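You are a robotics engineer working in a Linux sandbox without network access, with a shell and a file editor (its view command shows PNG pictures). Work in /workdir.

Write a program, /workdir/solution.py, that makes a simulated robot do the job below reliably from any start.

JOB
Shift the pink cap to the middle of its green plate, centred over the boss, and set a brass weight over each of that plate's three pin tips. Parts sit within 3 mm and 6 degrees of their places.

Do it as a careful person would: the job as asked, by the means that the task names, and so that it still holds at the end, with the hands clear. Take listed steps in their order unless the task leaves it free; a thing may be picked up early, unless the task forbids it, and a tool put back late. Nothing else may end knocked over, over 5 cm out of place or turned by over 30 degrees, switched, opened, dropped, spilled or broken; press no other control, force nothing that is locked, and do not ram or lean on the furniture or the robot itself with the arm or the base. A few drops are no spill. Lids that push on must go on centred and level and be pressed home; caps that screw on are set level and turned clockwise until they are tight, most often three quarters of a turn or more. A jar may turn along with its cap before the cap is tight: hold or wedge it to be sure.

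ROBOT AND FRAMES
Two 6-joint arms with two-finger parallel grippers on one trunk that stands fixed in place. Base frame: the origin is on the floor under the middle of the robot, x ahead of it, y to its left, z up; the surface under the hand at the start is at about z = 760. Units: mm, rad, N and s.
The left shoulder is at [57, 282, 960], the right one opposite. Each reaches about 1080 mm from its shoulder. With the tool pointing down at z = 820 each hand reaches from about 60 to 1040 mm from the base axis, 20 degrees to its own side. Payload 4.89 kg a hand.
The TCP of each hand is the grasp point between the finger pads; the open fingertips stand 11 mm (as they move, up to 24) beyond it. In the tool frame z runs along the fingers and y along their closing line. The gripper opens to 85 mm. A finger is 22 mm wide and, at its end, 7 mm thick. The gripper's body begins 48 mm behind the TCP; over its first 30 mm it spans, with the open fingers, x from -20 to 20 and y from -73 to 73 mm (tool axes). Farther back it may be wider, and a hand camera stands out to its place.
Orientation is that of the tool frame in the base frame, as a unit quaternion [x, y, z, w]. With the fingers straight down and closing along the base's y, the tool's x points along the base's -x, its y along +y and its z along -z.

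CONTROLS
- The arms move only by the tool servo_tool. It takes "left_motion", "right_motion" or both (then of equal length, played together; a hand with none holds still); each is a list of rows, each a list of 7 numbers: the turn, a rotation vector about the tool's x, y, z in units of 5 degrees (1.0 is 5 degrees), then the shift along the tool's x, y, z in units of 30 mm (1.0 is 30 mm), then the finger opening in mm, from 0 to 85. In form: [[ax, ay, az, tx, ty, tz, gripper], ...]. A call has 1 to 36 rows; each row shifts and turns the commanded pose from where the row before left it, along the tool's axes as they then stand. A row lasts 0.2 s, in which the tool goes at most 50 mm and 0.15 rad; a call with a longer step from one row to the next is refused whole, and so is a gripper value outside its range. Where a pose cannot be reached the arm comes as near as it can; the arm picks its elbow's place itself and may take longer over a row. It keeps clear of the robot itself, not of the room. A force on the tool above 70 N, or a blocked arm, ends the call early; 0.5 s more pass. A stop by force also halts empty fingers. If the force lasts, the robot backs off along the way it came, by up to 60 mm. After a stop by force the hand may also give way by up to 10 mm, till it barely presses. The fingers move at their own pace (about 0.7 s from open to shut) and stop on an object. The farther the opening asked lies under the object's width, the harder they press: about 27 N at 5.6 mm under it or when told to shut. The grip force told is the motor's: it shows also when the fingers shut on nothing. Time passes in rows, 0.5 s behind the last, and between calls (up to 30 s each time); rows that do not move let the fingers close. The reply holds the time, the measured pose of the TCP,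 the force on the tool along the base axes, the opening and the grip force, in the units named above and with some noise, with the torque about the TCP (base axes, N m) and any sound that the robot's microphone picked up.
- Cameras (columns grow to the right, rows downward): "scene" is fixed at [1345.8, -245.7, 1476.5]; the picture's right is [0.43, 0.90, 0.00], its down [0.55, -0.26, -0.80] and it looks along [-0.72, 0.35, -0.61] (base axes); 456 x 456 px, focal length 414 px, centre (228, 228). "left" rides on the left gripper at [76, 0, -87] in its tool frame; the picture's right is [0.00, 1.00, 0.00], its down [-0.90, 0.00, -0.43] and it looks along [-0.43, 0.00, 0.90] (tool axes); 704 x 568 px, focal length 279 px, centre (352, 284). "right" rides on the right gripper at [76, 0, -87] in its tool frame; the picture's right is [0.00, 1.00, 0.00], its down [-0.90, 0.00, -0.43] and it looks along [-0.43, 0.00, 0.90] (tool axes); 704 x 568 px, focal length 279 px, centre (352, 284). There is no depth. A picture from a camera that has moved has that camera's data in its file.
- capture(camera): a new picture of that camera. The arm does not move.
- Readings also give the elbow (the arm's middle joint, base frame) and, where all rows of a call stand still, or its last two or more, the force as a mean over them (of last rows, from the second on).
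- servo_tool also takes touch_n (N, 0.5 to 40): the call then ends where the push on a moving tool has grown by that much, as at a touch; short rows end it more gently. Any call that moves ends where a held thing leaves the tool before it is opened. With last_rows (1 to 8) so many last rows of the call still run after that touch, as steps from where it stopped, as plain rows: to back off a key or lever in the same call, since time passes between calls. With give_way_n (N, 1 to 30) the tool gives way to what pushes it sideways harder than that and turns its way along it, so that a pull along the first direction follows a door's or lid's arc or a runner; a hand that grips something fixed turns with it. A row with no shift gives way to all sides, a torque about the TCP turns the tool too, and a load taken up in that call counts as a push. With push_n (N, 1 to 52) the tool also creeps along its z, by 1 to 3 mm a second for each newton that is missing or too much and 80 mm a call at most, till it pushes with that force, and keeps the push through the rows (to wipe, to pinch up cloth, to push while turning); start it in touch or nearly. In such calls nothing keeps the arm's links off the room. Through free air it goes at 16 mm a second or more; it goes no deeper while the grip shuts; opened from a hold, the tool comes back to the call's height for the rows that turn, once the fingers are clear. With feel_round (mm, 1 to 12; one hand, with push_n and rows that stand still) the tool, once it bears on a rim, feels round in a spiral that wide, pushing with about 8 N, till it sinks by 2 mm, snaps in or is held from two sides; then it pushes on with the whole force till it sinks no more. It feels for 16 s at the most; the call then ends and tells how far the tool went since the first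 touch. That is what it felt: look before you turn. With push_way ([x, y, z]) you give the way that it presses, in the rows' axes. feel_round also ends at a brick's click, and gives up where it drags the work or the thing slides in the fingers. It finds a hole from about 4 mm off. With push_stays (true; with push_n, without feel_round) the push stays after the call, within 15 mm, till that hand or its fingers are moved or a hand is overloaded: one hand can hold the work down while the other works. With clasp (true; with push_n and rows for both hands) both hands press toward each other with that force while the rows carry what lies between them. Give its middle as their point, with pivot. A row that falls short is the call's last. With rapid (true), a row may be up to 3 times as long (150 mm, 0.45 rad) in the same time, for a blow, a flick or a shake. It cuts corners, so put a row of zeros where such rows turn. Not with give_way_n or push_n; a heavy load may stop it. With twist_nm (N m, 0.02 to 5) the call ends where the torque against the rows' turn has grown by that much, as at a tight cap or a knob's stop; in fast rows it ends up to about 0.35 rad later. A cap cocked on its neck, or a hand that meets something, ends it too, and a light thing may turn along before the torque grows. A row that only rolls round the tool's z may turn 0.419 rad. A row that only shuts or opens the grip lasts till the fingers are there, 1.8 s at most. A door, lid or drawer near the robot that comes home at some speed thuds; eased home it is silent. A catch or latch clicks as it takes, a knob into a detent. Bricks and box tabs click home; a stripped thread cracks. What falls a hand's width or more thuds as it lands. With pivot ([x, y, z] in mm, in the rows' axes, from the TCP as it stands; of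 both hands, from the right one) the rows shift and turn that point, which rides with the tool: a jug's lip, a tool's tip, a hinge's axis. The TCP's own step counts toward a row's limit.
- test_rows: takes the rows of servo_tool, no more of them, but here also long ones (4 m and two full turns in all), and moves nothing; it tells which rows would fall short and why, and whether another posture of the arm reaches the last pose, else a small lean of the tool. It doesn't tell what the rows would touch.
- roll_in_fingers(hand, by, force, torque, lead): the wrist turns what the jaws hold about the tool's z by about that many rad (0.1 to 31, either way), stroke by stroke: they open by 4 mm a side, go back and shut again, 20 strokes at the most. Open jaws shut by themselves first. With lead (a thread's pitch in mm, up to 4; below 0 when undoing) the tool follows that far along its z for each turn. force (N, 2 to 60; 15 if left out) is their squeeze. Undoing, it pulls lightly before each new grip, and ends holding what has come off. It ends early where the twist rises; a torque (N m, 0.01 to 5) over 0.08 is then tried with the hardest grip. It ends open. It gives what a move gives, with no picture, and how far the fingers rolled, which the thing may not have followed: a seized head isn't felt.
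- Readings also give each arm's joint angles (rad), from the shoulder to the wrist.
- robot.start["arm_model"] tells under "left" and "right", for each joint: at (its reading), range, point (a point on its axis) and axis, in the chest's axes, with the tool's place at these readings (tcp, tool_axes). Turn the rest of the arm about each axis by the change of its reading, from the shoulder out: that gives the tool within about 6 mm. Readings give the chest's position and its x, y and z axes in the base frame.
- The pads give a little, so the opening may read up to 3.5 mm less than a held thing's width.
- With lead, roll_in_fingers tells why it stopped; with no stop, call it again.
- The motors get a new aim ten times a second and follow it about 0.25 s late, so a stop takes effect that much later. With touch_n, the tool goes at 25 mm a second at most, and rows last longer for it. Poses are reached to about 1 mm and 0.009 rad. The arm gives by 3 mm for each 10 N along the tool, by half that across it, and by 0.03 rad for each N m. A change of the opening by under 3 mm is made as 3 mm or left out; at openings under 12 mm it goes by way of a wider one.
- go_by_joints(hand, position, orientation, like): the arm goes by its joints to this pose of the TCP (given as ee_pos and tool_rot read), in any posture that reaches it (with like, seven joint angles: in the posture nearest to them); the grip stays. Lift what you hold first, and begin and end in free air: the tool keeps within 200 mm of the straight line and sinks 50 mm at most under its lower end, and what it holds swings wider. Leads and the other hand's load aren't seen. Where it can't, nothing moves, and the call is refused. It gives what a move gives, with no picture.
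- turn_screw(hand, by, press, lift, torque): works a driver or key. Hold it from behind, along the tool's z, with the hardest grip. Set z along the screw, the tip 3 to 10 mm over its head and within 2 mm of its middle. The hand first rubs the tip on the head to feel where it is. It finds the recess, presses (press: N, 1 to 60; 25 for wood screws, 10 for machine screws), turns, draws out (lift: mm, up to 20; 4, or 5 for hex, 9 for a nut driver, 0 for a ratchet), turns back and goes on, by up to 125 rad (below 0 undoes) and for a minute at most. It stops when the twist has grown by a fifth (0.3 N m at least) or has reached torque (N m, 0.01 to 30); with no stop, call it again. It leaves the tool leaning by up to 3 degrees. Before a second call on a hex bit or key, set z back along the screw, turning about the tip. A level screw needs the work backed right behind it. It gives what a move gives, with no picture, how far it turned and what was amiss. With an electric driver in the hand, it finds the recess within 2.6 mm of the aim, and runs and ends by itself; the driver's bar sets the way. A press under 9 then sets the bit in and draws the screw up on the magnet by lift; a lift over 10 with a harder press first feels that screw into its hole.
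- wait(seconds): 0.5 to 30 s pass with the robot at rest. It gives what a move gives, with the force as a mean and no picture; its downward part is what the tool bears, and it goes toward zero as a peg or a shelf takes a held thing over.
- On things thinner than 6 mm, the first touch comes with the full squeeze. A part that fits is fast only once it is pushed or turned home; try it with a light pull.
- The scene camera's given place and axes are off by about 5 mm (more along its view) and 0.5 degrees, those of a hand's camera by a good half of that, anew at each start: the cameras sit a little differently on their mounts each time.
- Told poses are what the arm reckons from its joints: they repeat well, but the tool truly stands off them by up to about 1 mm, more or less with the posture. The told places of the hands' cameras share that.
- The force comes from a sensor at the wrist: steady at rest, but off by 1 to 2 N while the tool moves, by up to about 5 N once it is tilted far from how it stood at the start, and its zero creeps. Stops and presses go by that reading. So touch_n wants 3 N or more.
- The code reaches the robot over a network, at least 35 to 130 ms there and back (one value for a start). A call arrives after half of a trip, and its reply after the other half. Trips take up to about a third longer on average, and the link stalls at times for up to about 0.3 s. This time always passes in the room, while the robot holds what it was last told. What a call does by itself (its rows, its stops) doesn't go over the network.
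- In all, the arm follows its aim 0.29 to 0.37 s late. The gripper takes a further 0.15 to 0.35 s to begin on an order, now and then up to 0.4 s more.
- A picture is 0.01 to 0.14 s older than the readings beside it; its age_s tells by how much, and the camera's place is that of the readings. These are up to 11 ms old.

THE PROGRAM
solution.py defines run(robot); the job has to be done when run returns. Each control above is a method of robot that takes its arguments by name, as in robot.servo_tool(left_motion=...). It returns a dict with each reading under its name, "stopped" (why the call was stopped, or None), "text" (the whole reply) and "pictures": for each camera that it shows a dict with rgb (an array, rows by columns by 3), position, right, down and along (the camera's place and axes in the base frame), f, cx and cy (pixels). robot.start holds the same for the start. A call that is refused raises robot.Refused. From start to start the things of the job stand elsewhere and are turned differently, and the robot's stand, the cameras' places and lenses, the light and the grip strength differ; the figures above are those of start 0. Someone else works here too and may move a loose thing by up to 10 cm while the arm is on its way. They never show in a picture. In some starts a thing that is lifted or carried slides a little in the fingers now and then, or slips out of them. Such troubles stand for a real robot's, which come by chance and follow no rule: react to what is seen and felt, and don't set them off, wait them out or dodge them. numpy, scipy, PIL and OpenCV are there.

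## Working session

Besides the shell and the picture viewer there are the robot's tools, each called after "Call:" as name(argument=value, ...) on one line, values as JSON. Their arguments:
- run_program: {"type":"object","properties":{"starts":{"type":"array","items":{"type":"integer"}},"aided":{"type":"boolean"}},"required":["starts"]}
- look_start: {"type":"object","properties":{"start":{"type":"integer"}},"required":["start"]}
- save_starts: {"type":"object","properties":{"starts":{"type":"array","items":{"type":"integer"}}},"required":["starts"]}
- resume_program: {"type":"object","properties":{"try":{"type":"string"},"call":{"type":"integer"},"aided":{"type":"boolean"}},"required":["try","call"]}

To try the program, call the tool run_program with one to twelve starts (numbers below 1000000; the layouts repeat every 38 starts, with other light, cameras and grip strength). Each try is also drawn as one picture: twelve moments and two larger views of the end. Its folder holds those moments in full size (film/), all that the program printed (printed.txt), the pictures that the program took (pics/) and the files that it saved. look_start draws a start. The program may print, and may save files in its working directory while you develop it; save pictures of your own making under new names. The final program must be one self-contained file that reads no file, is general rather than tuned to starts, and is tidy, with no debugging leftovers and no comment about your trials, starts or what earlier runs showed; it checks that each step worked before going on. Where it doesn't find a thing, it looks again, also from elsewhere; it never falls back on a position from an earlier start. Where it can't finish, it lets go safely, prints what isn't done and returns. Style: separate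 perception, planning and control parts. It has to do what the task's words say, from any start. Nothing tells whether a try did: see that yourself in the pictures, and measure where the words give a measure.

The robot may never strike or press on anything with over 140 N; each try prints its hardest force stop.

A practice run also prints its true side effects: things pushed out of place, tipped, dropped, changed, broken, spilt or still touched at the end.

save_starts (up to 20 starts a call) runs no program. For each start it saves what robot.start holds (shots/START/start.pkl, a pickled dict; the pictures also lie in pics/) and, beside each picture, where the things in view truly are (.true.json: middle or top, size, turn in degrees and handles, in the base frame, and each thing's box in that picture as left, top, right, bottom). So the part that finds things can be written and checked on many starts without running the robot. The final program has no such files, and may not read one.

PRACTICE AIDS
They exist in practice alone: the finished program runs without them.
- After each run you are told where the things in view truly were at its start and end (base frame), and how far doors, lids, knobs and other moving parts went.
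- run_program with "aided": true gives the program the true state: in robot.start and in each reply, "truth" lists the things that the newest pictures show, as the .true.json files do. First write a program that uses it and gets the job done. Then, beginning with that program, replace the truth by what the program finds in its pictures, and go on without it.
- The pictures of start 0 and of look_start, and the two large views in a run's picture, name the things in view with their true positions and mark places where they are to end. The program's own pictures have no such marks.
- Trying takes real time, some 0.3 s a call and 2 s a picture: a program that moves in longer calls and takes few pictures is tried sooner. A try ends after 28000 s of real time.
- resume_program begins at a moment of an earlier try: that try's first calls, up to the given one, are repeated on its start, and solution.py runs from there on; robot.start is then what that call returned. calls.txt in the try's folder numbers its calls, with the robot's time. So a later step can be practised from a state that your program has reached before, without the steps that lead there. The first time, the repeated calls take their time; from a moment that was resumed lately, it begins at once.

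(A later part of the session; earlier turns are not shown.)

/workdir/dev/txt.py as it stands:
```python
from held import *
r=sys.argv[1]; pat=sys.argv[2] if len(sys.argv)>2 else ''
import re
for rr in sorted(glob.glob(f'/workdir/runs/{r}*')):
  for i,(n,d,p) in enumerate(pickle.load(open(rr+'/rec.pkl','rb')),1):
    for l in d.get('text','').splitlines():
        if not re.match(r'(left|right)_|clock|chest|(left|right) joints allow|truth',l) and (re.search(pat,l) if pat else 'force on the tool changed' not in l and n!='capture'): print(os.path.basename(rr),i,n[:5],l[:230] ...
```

```bash
cd /workdir; wc -l src/*.py; cat src/a_head.py src/b_perception.py
```

```text
  133 src/a_head.py
  471 src/b_perception.py
  281 src/c_planning.py
  234 src/d_control.py
  332 src/e_job.py
 1451 total
"""Centre the pink cap over the boss of its green plate and set a brass weight over each pin tip.

Units are mm, rad, N and s; places are in the base frame unless said otherwise.
The parts of the program: geometry, perception, planning, control, and the job itself.
"""
from collections import Counter, namedtuple
from contextlib import contextmanager
from itertools import product

import cv2
import numpy as np
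from scipy.ndimage import gaussian_filter1d
from scipy.spatial.transform import Rotation

BENCH_Z = 760.0
UP = np.array([0.0, 0.0, 1.0])
DEG = np.pi / 180


class Trouble(Exception):
    """A step did not work out."""


TROUBLES = (Trouble, ValueError, cv2.error)  # the last two come from fits to unusable pictures


@contextmanager
def reporting():
    """Tells of a step that does not work out, and goes on after it."""
    try:
        yield
    except TROUBLES as trouble:
        print(f"Trouble: {trouble}.")


# ======================================================================================
# Geometry
# ======================================================================================

def norm(v):
    return float(np.linalg.norm(v))


def unit(v):
    return np.asarray(v, float) / norm(v)


def cross(a, b):
    return np.array([a[1] * b[2] - a[2] * b[1], a[2] * b[0] - a[0] * b[2], a[0] * b[1] - a[1] * b[0]])


def apart(a, b):
    """The horizontal distance between places."""
    return np.linalg.norm((a - b)[..., :2], axis=-1)


def is_new(place, others, distance=25.0):
    return np.all([apart(place, other) > distance for other in others], axis=0)


def angle(a, b):
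    return float(np.arccos(np.clip(unit(a) @ unit(b), -1, 1)))


def level(azimuth):
    """The horizontal unit vector with this azimuth."""
    return np.stack([np.cos(azimuth), np.sin(azimuth), 0.0 * azimuth], -1)


def rotation(vector):
    return cv2.Rodrigues(np.asarray(vector, float))[0]


def rotation_vector(matrix):
    return Rotation.from_matrix(matrix).as_rotvec()


class Pose:
    """A rigid placement: the origin p and the axes as the columns of R."""

    def __init__(self, p=(0, 0, 0), R=np.eye(3)):
        self.p, self.R = np.asarray(p, float), R

    @classmethod
    def along(cls, p, axis):
        """A pose with its z along the axis and its y horizontal."""
        z = unit(axis)
        y = unit(cross(UP, z)) if abs(z[2]) < 1 - 1e-9 else np.array([0.0, 1.0, 0.0])
        return cls(p, np.column_stack([cross(y, z), y, z]))

    @property
    def axis(self):
        return self.R[..., 2]

    def __matmul__(self, other):
        return Pose(self.p + self.R @ other.p, self.R @ other.R)

    def inverse(self):
        return Pose(-self.p @ self.R, self.R.T)

    def place(self, points):
        """From this pose's frame into the outer one."""
        return np.asarray(points) @ self.R.T + self.p

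    def local(self, points):
        """From the outer frame into this pose's."""
        return (np.asarray(points) - self.p) @ self.R

    def shifted(self, shift):
        return Pose(self.p + shift, self.R)

    def nudged(self, step):
        """Shifted by step[:3] and turned by step[3:], both along its own axes."""
        return self @ Pose(step[:3], rotation(step[3:]))

    def spun(self, turn):
        return self @ Pose(R=rotation(UP * turn))

    def flipped(self):
        return self @ Pose(R=np.diag([-1.0, 1.0, -1.0]))

    def step_to(self, other):
        """The step for which nudged() gives the other pose."""
        return np.r_[self.local(other.p), rotation_vector(self.R.T @ other.R)]


def leaning(p, azimuth, lean):
    """A tool pose with the camera on the side of the azimuth and the fingers leaning that way."""
    ahead = level(azimuth)
    x, z = ahead * np.cos(lean) + UP * np.sin(lean), ahead * np.sin(lean) - UP * np.cos(lean)
    return Pose(p, np.column_stack([x, cross(z, x), z]))


# ======================================================================================
# Perception
# ======================================================================================

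class Camera:
    """How a camera truly sits, as a correction to its told pose."""

    def __init__(self):
        self.correction = Pose()


class View:
    """One picture, with its camera's geometry and the colour cues drawn from it."""

    def __init__(self, picture, camera):
        self.camera, self.f = camera, picture["f"]
        self.middle = np.array([picture["cx"], picture["cy"]]) - 0.5
        axes = np.column_stack([picture[k] for k in ("right", "down", "along")])
        self.told = Pose(picture["position"], Rotation.from_matrix(axes).as_matrix())
        rgb = cv2.GaussianBlur(np.asarray(picture["rgb"], np.float32), (0, 0), 0.5)
        self.size = np.array(rgb.shape[1::-1])
        logs = np.log(rgb + 8)
        lit = logs[..., 0] > np.median(logs[..., 0])
        cast = np.median(logs[lit] - logs[lit].mean(1, keepdims=True), axis=0)
        red, green, blue = np.moveaxis(logs - np.clip(cast, -0.05, 0.05), -1, 0)
        self.maps = {
            "light": logs.mean(-1),
            "rgb": rgb,
            "warm": red - green,
            "green": green - (red + blue) / 2,
            "pink": np.minimum(red - green - 0.26, 0.45 * (red - green) - (green - blue) - 0.08),
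            "brass": np.minimum(green - blue - 0.3, 2 * np.minimum(
                red - green + 0.04, 0.85 * (green - blue) - (red - green))),
        }

    @property
    def pose(self):
        return self.told @ self.camera.correction

    def project(self, points, pose=None):
        q = (pose or self.pose).local(points)
        return q[..., :2] / np.maximum(q[..., 2:], 1.0) * self.f + self.middle

    def ray(self, pixel):
        return unit(self.pose.R @ np.r_[(pixel - self.middle) / self.f, 1.0])

    def on_level(self, pixel, z):
        """Where the pixel's ray comes down to this height, or None."""
        ray, origin = self.ray(pixel), self.pose.p
        return origin + ray * (z - origin[2]) / ray[2] if ray[2] < -0.2 and origin[2] > z else None

    def shows(self, pixels):
        return ((pixels > 1) & (pixels < self.size - 2)).all(-1)

    def sample(self, name, pixels):
        """A colour cue at a two-dimensional array of pixels."""
        return cv2.remap(self.maps[name], pixels.astype(np.float32), None, cv2.INTER_LINEAR,
                         borderMode=cv2.BORDER_REPLICATE)

    def blobs(self, name):
        """Middle and area of each patch of this colour."""
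        mask = cv2.morphologyEx((self.maps[name] > 0).astype(np.uint8), cv2.MORPH_OPEN, np.ones((3, 3)))
        _, _, stats, middles = cv2.connectedComponentsWithStats(mask)
        return list(zip(middles[1:], stats[1:, cv2.CC_STAT_AREA]))


def robust_step(misfit, offset, spread, scale):
    """One reweighted Gauss-Newton step for misfit(step), in pixels, with a prior.

    The parameters stand off their prior by offset, and the prior has the given spread.
    """
    r = misfit(np.zeros(len(spread)))
    slopes = np.column_stack([(misfit(e) - r) / 1e-4 for e in np.eye(len(spread)) * 1e-4])
    weights = 1 / (1 + (r / scale) ** 2) ** 2
    normal = slopes.T @ (slopes * weights[:, None]) + np.diag(1 / spread ** 2)
    return -np.linalg.solve(normal, slopes.T @ (weights * r) + offset / spread ** 2)


# ---- The plate -----------------------------------------------------------------------

class Plate:
    """The glued plate. Its frame has the origin at the foot of the boss and x toward the tab.

    It rides on a drawer that runs along its y: pull tells how far that is out, shut is the pose with it home.
    """

    HEIGHT = BENCH_Z + 42.0
    PINS = np.array([[96.9, -93.4, 0.0], [96.9, 23.9, 0.0], [-114.8, -93.1, 0.0]])
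    PIN_HEIGHT = 5.0
    SLOT, GLUE, EDGE, HOLE = range(4)
    LINES = {
        SLOT: [(-60.4, -0.2, -28.4, 0.1), (-52.5, -30.1, -31.1, -17.5), (-41.9, -42.7, -23.1, -22.3),
               (-29.0, -52.2, -15.5, -27.5), (0.1, -59.8, 0.1, -29.4), (31.1, -52.1, 16.3, -26.9),
               (43.5, -42.5, 24.8, -23.8), (51.1, -29.7, 30.7, -17.2), (29.4, -0.6, 60.2, 0.2),
               (23.0, 12.6, 53.4, 30.6), (22.4, 22.4, 33.3, 33.3), (25.1, 41.3, 30.0, 51.4),
               (0.0, 44.2, -0.5, 60.2), (-15.6, 28.5, -29.8, 52.5), (-24.3, 23.1, -38.6, 38.6),
               (-21.6, 12.6, -51.1, 31.1)],
        GLUE: [(-105.0, 81.6, -105.4, -19.4), (-104.7, -23.8, -91.6, -72.4), (-77.6, -84.3, 27.0, -83.4),
               (31.0, -82.6, 56.3, -77.1), (69.8, -66.1, 82.8, -50.2), (84.8, -45.8, 86.7, 45.6),
               (97.2, 53.8, 97.3, 76.6)],
        EDGE: [(-126.7, 106.6, -127.2, -103.4), (-119.0, -109.2, 113.0, -110.0),
               (119.4, -103.4, 119.6, 72.6), (113.0, 114.3, -119.0, 114.4)],
    }
    LINE_HEIGHT = {SLOT: 0.7, GLUE: 1.2, EDGE: 1.7}

    def __init__(self, pose, pull=0.0):
        self.pose, self.pull, self.shut = pose, pull, pose @ Pose((0.0, -pull, 0.0))
        marks = []
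        for kind, lines in self.LINES.items():
            z = self.LINE_HEIGHT[kind]
            for x0, y0, x1, y1 in lines:
                a, b = np.array([x0, y0, z]), np.array([x1, y1, z])
                count = int(norm(b - a) / (6 if kind == self.EDGE else 3))
                marks += [(p, unit(cross(b - a, UP)), kind) for p in np.linspace(a, b, count)]
        for pin in self.PINS:
            marks += [(pin + 4.6 * level(a) + 0.7 * UP, level(a), self.HOLE) for a in np.arange(16) * np.pi / 8]
        self.points, self.normals, self.kinds = (np.array(column) for column in zip(*marks))

    def pulled(self, pull):
        """The plate as it stands with the drawer so far out."""
        return Plate(self.shut @ Pose((0.0, pull, 0.0)), pull)

    @classmethod
    def search(cls, view, near):
        """The best match for slots and glue bead within 300 mm of a place, or None."""
        cell, span, half = 1.5, 290, 84
        steps = np.arange(-span, span + 1) * cell
        grid = np.stack(np.meshgrid(near[0] + steps, near[1] + steps, [cls.HEIGHT], indexing="ij"), -1)[:, :, 0]
        pixels = view.project(grid)
        green = (cv2.medianBlur(view.sample("green", pixels), 5) > 0.05).astype(np.uint8)
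        green = cv2.morphologyEx(green, cv2.MORPH_CLOSE, np.ones((9, 9))) * view.shows(pixels)
        dark = cv2.morphologyEx(view.sample("light", pixels), cv2.MORPH_BLACKHAT, np.ones((5, 5)))
        tan = cv2.morphologyEx(view.sample("warm", pixels), cv2.MORPH_TOPHAT, np.ones((7, 7)))
        cues = {cls.SLOT: cv2.GaussianBlur(np.minimum(dark / 0.3, 1) * green, (0, 0), 1.2),
                cls.GLUE: cv2.GaussianBlur(np.minimum(tan / 0.15, 1) * green, (0, 0), 1.2)}
        model, matches = cls(Pose()), []
        for yaw in np.arange(-20, 20.1, 2.5) * DEG:
            score = 0.0
            for kind, cue in cues.items():
                cells = np.rint(Pose().spun(yaw).place(model.points[model.kinds == kind]) / cell).astype(int)
                cells = cells[(abs(cells) <= half).all(1)] + half
                pattern = np.zeros((2 * half + 1,) * 2, np.float32)
                pattern[cells[:, 0], cells[:, 1]] = 1 / len(cells)
                score += cv2.filter2D(cue, -1, pattern - cv2.GaussianBlur(pattern, (0, 0), 4))
            score = score[half:-half, half:-half]
            i, j = np.unravel_index(score.argmax(), score.shape)
            matches.append((score[i, j], Pose(grid[i + half, j + half]).spun(yaw)))
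        model.pose = max(matches, key=lambda match: match[0])[1]
        model.pose = model.fit([view], spread=8.0, turn=3 * DEG)[0]
        found = model.kinds[model.agreeing(view, model.pose, 1.5)]
        return model if len(found) >= 130 and (found == cls.GLUE).sum() >= 50 else None

    def trace(self, view, pose, reach):
        """Looks across each mark for its line: which marks were found, and at which pixels."""
        step, rim = 0.25, 12
        across = np.arange(-int(reach / step) - rim, int(reach / step) + rim + 1) * step
        pixels = view.project(pose.place(self.points[:, None] + across[:, None] * self.normals[:, None]))
        light, warm, green = (view.sample(name, pixels) for name in ("light", "warm", "green"))

        def slope(signal, width, order):
            return gaussian_filter1d(signal, width / step, order=order) * (width / step) ** order

        response = np.choose(self.kinds[:, None], [
            slope(light, 0.8, 2), -6 * slope(warm, 1.2, 2), -5 * slope(green, 0.6, 1), 2 * slope(light, 0.8, 2)])
        i, j = np.arange(len(self.kinds)), response[:, rim:-rim].argmax(1) + rim
        before, peak, after = response[i, j - 1], response[i, j], response[i, j + 1]
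        offset = across[j] + step * np.clip((before - after) / (2 * (before - 2 * peak + after) - 1e-9), -1, 1)
        inner, outer = j - rim + 2, j + rim - 2
        found = (peak > 0.07) & (peak >= before) & (peak >= after) & view.shows(pixels).all(1)
        found &= np.minimum(light[i, inner], light[i, outer]) > light.max(1) - 1.1
        found &= (green[i, inner] > 0.04) | (self.kinds == self.HOLE)
        found &= (green[i, outer] > 0.04) | (self.kinds == self.EDGE)
        sight = pose.local(view.pose.p) - self.points
        facing = (sight * self.normals).sum(1) / sight[:, 2]
        found &= np.choose(self.kinds, [True, True, facing < 0.3, facing > -0.2])
        return found, view.project(pose.place(self.points + offset[:, None] * self.normals))

    def _misfit(self, view, camera_pose, pose, found, pixels):
        """How far, in pixels, the traced lines lie beside the model's."""
        points, normals = self.points[found], self.normals[found]
        at = view.project(pose.place(points), camera_pose)
        way = view.project(pose.place(points + np.cross(normals, UP)), camera_pose) - at
        gap = pixels[found] - at
        return (gap[:, 0] * way[:, 1] - gap[:, 1] * way[:, 0]) / np.linalg.norm(way, axis=1)

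    def agreeing(self, view, pose, tolerance):
        """Which marks the view shows where this pose puts them."""
        found, pixels = self.trace(view, pose, 2.5)
        found[found] = abs(self._misfit(view, view.pose, pose, found, pixels)) < tolerance
        return found

    def fit(self, views, spread, turn, calibrate=None):
        """The pose that suits the views, and how many marks agree with it.

        With calibrate, the mount of that camera is fitted too, and corrected.
        """
        pose = self.pose
        spreads = np.r_[spread, spread, 1.0 if calibrate else spread, 1e-6, 1e-6, turn]
        if calibrate:
            spreads = np.r_[spreads, [4.0] * 3, [0.3 * DEG] * 3]
        for reach in (7, 4, 2.5, 2) if spread > 3 or calibrate else (3.5, 2.5, 2):
            traced = [(view, *self.trace(view, pose, reach)) for view in views]

            def misfit(step):
                return np.concatenate([
                    self._misfit(view, view.pose.nudged(step[6:]) if view.camera is calibrate else view.pose,
                                 pose.nudged(step[:6]), found, pixels) for view, found, pixels in traced])

            for scale in (2 * reach, reach, reach / 1.5):
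                offset = self.pose.step_to(pose)
                if calibrate:
                    offset = np.r_[offset, Pose().step_to(calibrate.correction)]
                step = robust_step(misfit, offset, spreads, scale)
                pose = pose.nudged(step[:6])
                if calibrate:
                    calibrate.correction = calibrate.correction.nudged(step[6:])
        return pose, sum(int(self.agreeing(view, pose, 1.0).sum()) for view in views)

    def seen_in(self, *views):
        """The pose as these close views have it, so that the errors of arm and camera cancel."""
        pose, agreeing = self.fit(views, spread=0.5, turn=0.1 * DEG)
        return pose if agreeing >= 40 else self.pose


# ---- The cap and the weights ---------------------------------------------------------

Sighting = namedtuple("Sighting", "pose score")


class Part:
    """A turned part, known by its colour and outline. Its frame is at its middle, z to its top."""

    FLOORS = (BENCH_Z, Plate.HEIGHT)
    RESTING_BONUS = 0.06

    def __init__(self, name, colour, pieces, flank, opening, tilts):
        """Each piece is convex and given as rings (z, radius); the flank is the span of z to grip.

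        The tilts (degrees from upright) are those at which it may be set down on the bench.
        """
        self.name, self.colour, self.flank, self.opening, self.tilts = name, colour, flank, opening, tilts
        circle = level(np.arange(40) * np.pi / 20)
        self.pieces = [np.concatenate([circle * r + UP * z for z, r in rings]) for rings in pieces]
        self.points = np.concatenate(self.pieces)
        self.radius, self.half_height = self.points[:, 0].max(), self.points[:, 2].max()

    def foot(self, pose):
        """The height of its lowest point."""
        return pose.place(self.points)[:, 2].min()

    def resting(self, place, axis, floor):
        pose = Pose.along(place, axis)
        return pose.shifted(UP * (floor - self.foot(pose)))

    def outline(self, view, pose, count=72):
        """Points of the part that lie on its outline in the view, and the outline's normals."""
        flat = [view.project(pose.place(piece)).astype(np.float32) for piece in self.pieces]
        orders = [cv2.convexHull(pixels, returnPoints=False).ravel() for pixels in flat]
        hulls = [pixels[order] for pixels, order in zip(flat, orders)]
        spacing = max(cv2.arcLength(hull, True) for hull in hulls) / count
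        points, normals = [], []
        for piece, order, hull in zip(self.pieces, orders, hulls):
            sides = np.roll(hull, -1, 0) - hull
            lengths = np.linalg.norm(sides, axis=1) + 1e-9
            ends = np.cumsum(lengths)
            at = np.arange(0, ends[-1], spacing + 1e-6)
            k = np.searchsorted(ends, at)
            share = (1 - (ends[k] - at) / lengths[k])[:, None]
            pixels = hull[k] + sides[k] * share
            free = np.array([all(other is hull or cv2.pointPolygonTest(other, pixel, True) < -0.5
                                 for other in hulls) for pixel in pixels.tolist()])
            points.append((piece[order[k]] * (1 - share) + piece[np.roll(order, -1)[k]] * share)[free])
            normals.append((sides[k, ::-1] * [1, -1] / lengths[k, None])[free])
        return np.concatenate(points), np.concatenate(normals)

    def edges(self, view, pixels, normals, reach):
        """How far along each normal the part's colour ends; NaN where it doesn't within reach."""
        if not len(pixels):
            return np.zeros(0)
        step, rim = 0.5, 5
        across = np.arange(-int(reach / step) - rim, int(reach / step) + rim + 1) * step
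        lines = pixels[:, None] + across[:, None] * normals[:, None]
        inside = view.sample(self.colour, lines) > 0
        ends = inside[:, :-2 * rim] & inside[:, rim:-rim] & ~inside[:, rim + 1:1 - rim] & ~inside[:, 2 * rim:]
        i, j = np.arange(len(lines)), np.where(ends, abs(across[rim:-rim]), np.inf).argmin(1) + rim
        ramp = view.sample("rgb", lines[i[:, None], j[:, None] + np.arange(-rim, rim + 1)])
        ramp -= ramp[:, -2:].mean(1, keepdims=True)
        contrast = ramp[:, :2].mean(1, keepdims=True)
        cover = np.clip((ramp * contrast).sum(2) / ((contrast ** 2).sum(2) + 1e-6), 0, 1)
        gaps = across[j] + step * (cover.sum(1) - rim - 0.5)
        return np.where(ends.any(1) & view.shows(lines[i, j]), gaps, np.nan)

    def support(self, view, pose):
        """How well the view bears out the outline, from 0 to 1."""
        points, normals = self.outline(view, pose)
        gaps = self.edges(view, view.project(pose.place(points)), normals, 4)
        tolerance = 0.9 + 0.4 * view.f / norm(pose.p - view.pose.p)
        return float(np.nansum(np.exp(-0.5 * (gaps / tolerance) ** 2)) / max(len(gaps), 1))

    def fit(self, views, guess, spread, turn, reach=5.0):
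        """The pose near the guess whose outline suits the views, with its support.

        Spread and turn tell how far the guess may be off, along and about its own axes;
        reach is how far from its outline an edge is sought.
        """
        pose, spreads = guess, np.r_[np.broadcast_to(spread, 3), np.broadcast_to(turn, 2), 0.0] + 1e-6
        for share in (1, 1, 0.6, 0.4, 0.25, 0.15, 0.1):
            traced, scales = [], []
            for view in views:
                span = max(reach * share * view.f / norm(pose.p - view.pose.p), 2.5)
                points, normals = self.outline(view, pose)
                pixels = view.project(pose.place(points))
                gaps = self.edges(view, pixels, normals, span)
                found = np.isfinite(gaps)
                wanted = (pixels * normals).sum(1) + gaps
                traced.append((view, view.pose, points[found], normals[found], wanted[found]))
                scales += [0.7 * span] * found.sum()

            def misfit(step):
                moved = pose.nudged(step)
                return np.concatenate([(view.project(moved.place(points), eye) * normals).sum(1) - wanted
                                       for view, eye, points, normals, wanted in traced])

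            for _ in range(2):
                pose = pose.nudged(robust_step(misfit, guess.step_to(pose), spreads, np.array(scales)))
        supports = sorted(self.support(view, pose) for view in views)
        return Sighting(pose, float(np.mean(supports[len(supports) // 3:])))

    def fit_resting(self, views, guess, reach=5.0):
        """A fit in which the part keeps the guess's height and tilt."""
        if abs(guess.axis[2]) > 0.5:
            return self.fit(views, guess, (10.0, 10.0, 0.2), 0.002, reach)
        return self.fit(views, Pose.along(guess.p, guess.axis), (0.2, 10.0, 10.0), (0.5, 0.002), reach)

    def likeness(self, views, pose):
        """What the inside of the outline says for this pose, to be added to its support."""
        return 0.0

    def identify(self, views, place):
        """How the part near a place lies. Resting on a known floor counts as likelier."""
        def judged(sighting, bonus=0.0):
            return Sighting(sighting.pose, sighting.score + bonus + self.likeness(views, sighting.pose))

        reach = 0.7 * self.radius
        axes = [UP, -UP] + [level(a) + UP * rise for rise in (-1, 0, 1) for a in np.arange(6) * np.pi / 3]
        rough = max((self.fit(views, Pose.along(place, axis), 10.0, 0.5, reach) for axis in axes),
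                    key=lambda sighting: sighting.score).pose
        options = [judged(self.fit(views, pose, 10.0, 0.5)) for pose in (rough, rough.flipped())]
        sideways = level(np.arctan2(rough.axis[1], rough.axis[0]))
        for floor in self.FLOORS:
            for axis in UP, -UP, sideways, -sideways:
                guess = self.resting(rough.p, axis, floor)
                if abs(guess.p[2] - rough.p[2]) < 16:
                    bonus = self.RESTING_BONUS + 0.04 * (axis is UP)
                    options.append(judged(self.fit_resting(views, guess, reach), bonus))
        return max(options, key=lambda sighting: sighting.score)

    def places(self, views):
        """Where the views show a patch of the part's colour and size, the best agreed first."""
        heights = np.arange(BENCH_Z, Plate.HEIGHT + 45, 4.0)
        patches = [[pixel for pixel, area in view.blobs(self.colour) if self._has_size(view, pixel, area)]
                   for view in views]
        rays = [(view.pose.p, np.array([view.ray(pixel) for pixel in pixels]))
                for view, pixels in zip(views, patches) if pixels]

        def agreement(place):
            misses = [np.linalg.norm(np.cross(ways, place - eye), axis=1).min() for eye, ways in rays]
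            return sum(1 / (1 + (miss / self.radius) ** 2) for miss in misses) - 5e-4 * abs(place[2] - BENCH_Z - 15)

        ranked = sorted((max((view.on_level(pixel, z) for z in heights), key=agreement)
                         for view, pixels in zip(views, patches) for pixel in pixels), key=agreement, reverse=True)
        places = []
        for place in ranked:
            if is_new(place, places, 1.6 * self.radius):
                places.append(place)
        return places

    def _has_size(self, view, pixel, area):
        place = view.on_level(pixel, BENCH_Z + 30)
        if place is None:
            return False
        return 0.2 < area / cv2.contourArea(cv2.convexHull(view.project(place + self.points).astype(np.float32))) < 2.6

    def fills(self, view, pose):
        """The share of the part's picture that has its colour or is lost in glare."""
        pixels = view.project(pose.place(np.stack([self.points * share for share in (0.3, 0.55, 0.8)])))
        return float(((view.sample(self.colour, pixels) > -0.05) | (view.sample("rgb", pixels).min(-1) > 190)).mean())

    def follow(self, view, guess, beside, upward):
        """The exact place in a close view, for a guess that may be off by about so much."""
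        return self.fit([view], guess, max(beside, upward), 0.002).pose


class Cap(Part):
    """The cap. Seen from its open end, the rim is brighter than the hollow within."""

    def likeness(self, views, pose):
        circle = level(np.arange(48) * np.pi / 24)
        rings = np.stack([circle * r - UP * self.half_height for r in (33.6, 29.5)])
        contrasts = []
        for view in views:
            if unit(pose.p - view.pose.p) @ pose.axis > 0.3:
                rim, hollow = np.log(view.sample("rgb", view.project(pose.place(rings)))[..., 0] + 8)
                contrasts.append(np.median(rim - hollow))
        return float(np.clip(np.mean(contrasts) - 0.12, -0.15, 0.15)) if contrasts else 0.0


class Weight(Part):
    """A weight. From close by its side mirrors the room, so there it is known by its creases."""

    RESTING_BONUS = 0.15
    CREASES = [(15.0, 10.8, (90, 45)), (13.5, 12.0, (45, 0)), (-6.3, 12.0, (0, -90))]

    def likeness(self, views, pose):
        """Wood has nearly the hue of brass, but is paler."""
        inside = pose.place(self.points[None] * 0.5)
        richest = max(np.percentile(view.sample(self.colour, view.project(inside)), 75) for view in views)
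        return float(np.clip(richest - 0.25, -0.2, 0.0))

    def creases(self, view, pose):
        """Points on the creases in sight, and the normals of the creases in the picture.

        A crease is a ring (z, radius) between two faces whose normals rise by the given degrees.
        """
        circle, eye = level(np.arange(60) * np.pi / 30), pose.local(view.pose.p)
        points, ways = [], []
        for z, radius, rises in self.CREASES:
            ring = circle * radius + UP * z
            facing = [((circle * np.cos(rise * DEG) + UP * np.sin(rise * DEG)) * (eye - ring)).sum(1) for rise in rises]
            in_sight = np.max(facing, 0) > 5
            points.append(ring[in_sight])
            ways.append(np.cross(UP, circle[in_sight]))
        points, ways = np.concatenate(points), np.concatenate(ways)
        along = view.project(pose.place(points + 0.1 * ways)) - view.project(pose.place(points))
        return pose.place(points), along[:, ::-1] * [1, -1] / np.linalg.norm(along, axis=1, keepdims=True)

    def follow(self, view, guess, beside, upward):
        points, normals = self.creases(view, guess)
        step, reach, pixels = 0.25, 80, view.project(points)
        lines = view.sample("rgb", pixels[:, None] + step * np.arange(-reach, reach + 1)[:, None] * normals[:, None])
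        slope = np.linalg.norm(gaussian_filter1d(lines, 0.5 / step, axis=1, order=1), axis=2) / step
        contrast = slope / (gaussian_filter1d(lines.max(2), 1.5 / step, axis=1) + 25)
        strength = contrast / (contrast + 0.13)
        spread, best = np.array([beside, beside, upward]), np.zeros(3)
        cube = np.stack(np.meshgrid(*[np.linspace(-1, 1, 13)] * 3), -1).reshape(-1, 3)
        for share in 3.0, 0.6, 0.15:
            shifts = best + cube * spread * share
            across = ((view.project(points + shifts[:, None]) - pixels) * normals).sum(-1)
            at = np.clip(np.rint(across / step).astype(int) + reach, 0, 2 * reach)
            scores = strength[np.arange(len(points)), at].mean(1) - 0.007 * ((shifts / spread) ** 2).sum(1)
            best = shifts[scores.argmax()]
        return guess.shifted(best)


CAP = Cap("cap", "pink", flank=(-11.0, 4.0), opening=85.0, tilts=(0, 60, 180),
          pieces=[[(-13.0, 35.0), (-12.0, 36.4), (2.0, 35.3), (7.0, 34.6), (11.0, 32.5), (13.0, 29.0)]])
WEIGHT = Weight("weight", "brass", flank=(-4.5, 13.5), opening=38.0, tilts=(0, 90, 180),
                pieces=[[(-6.0, 11.0), (-5.0, 11.9), (13.7, 11.9), (15.0, 10.8)], [(-15.0, 7.2), (-6.0, 7.2)]])


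def is_bare(view, spot, part, pose):
    """Whether the view shows plain bench all round a spot, with nothing on it but the part at this pose."""
    xs, ys = np.arange(-80, 81, 2.0), np.arange(-130, 131, 2.0)
    pixels = view.project(spot + np.stack(np.meshgrid(xs, ys, [0.0]), -1)[:, :, 0])
    light = cv2.medianBlur(view.sample("light", pixels), 5)
    edges = cv2.morphologyEx(light, cv2.MORPH_GRADIENT, np.ones((3, 3))) > 0.15
    middle, radius = cv2.minEnclosingCircle(view.project(pose.place(part.points)).astype(np.float32))
    edges &= np.linalg.norm(pixels - middle, axis=-1) > radius + 15
    return bool(view.shows(pixels).all() and edges.sum() < 12)
```

```bash
cd /workdir/dev; python txt.py 025 'leant|reach|blocked' | head -50; cat build.sh; cat hook.py
```

```text
025_start232 57 servo the left forearm leant on something, up to 65 N
cd /workdir; cat src/*.py dev/log.py > dev/sol.py; [ -n "$1" ] && cp dev/sol.py solution.py; true


import pickle as _pickle
_run = run


class _Spy:
    def __init__(self, robot):
        self.r, self.start, self.Refused, self.rec = robot, robot.start, robot.Refused, []

    def __getattr__(self, name):
        def call(**kw):
            out = getattr(self.r, name)(**kw)
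            self.rec.append((name, {k: v for k, v in out.items() if k not in ("pictures",)},
                             {c: {k: v for k, v in p.items() if k != "rgb"} for c, p in out.get("pictures", {}).items()} if name == "capture" else None))
            return out
        return call


def run(robot):
    spy = _Spy(robot)
    try:
        _run(spy)
    finally:
        _pickle.dump(spy.rec, open("rec.pkl", "wb"))
```

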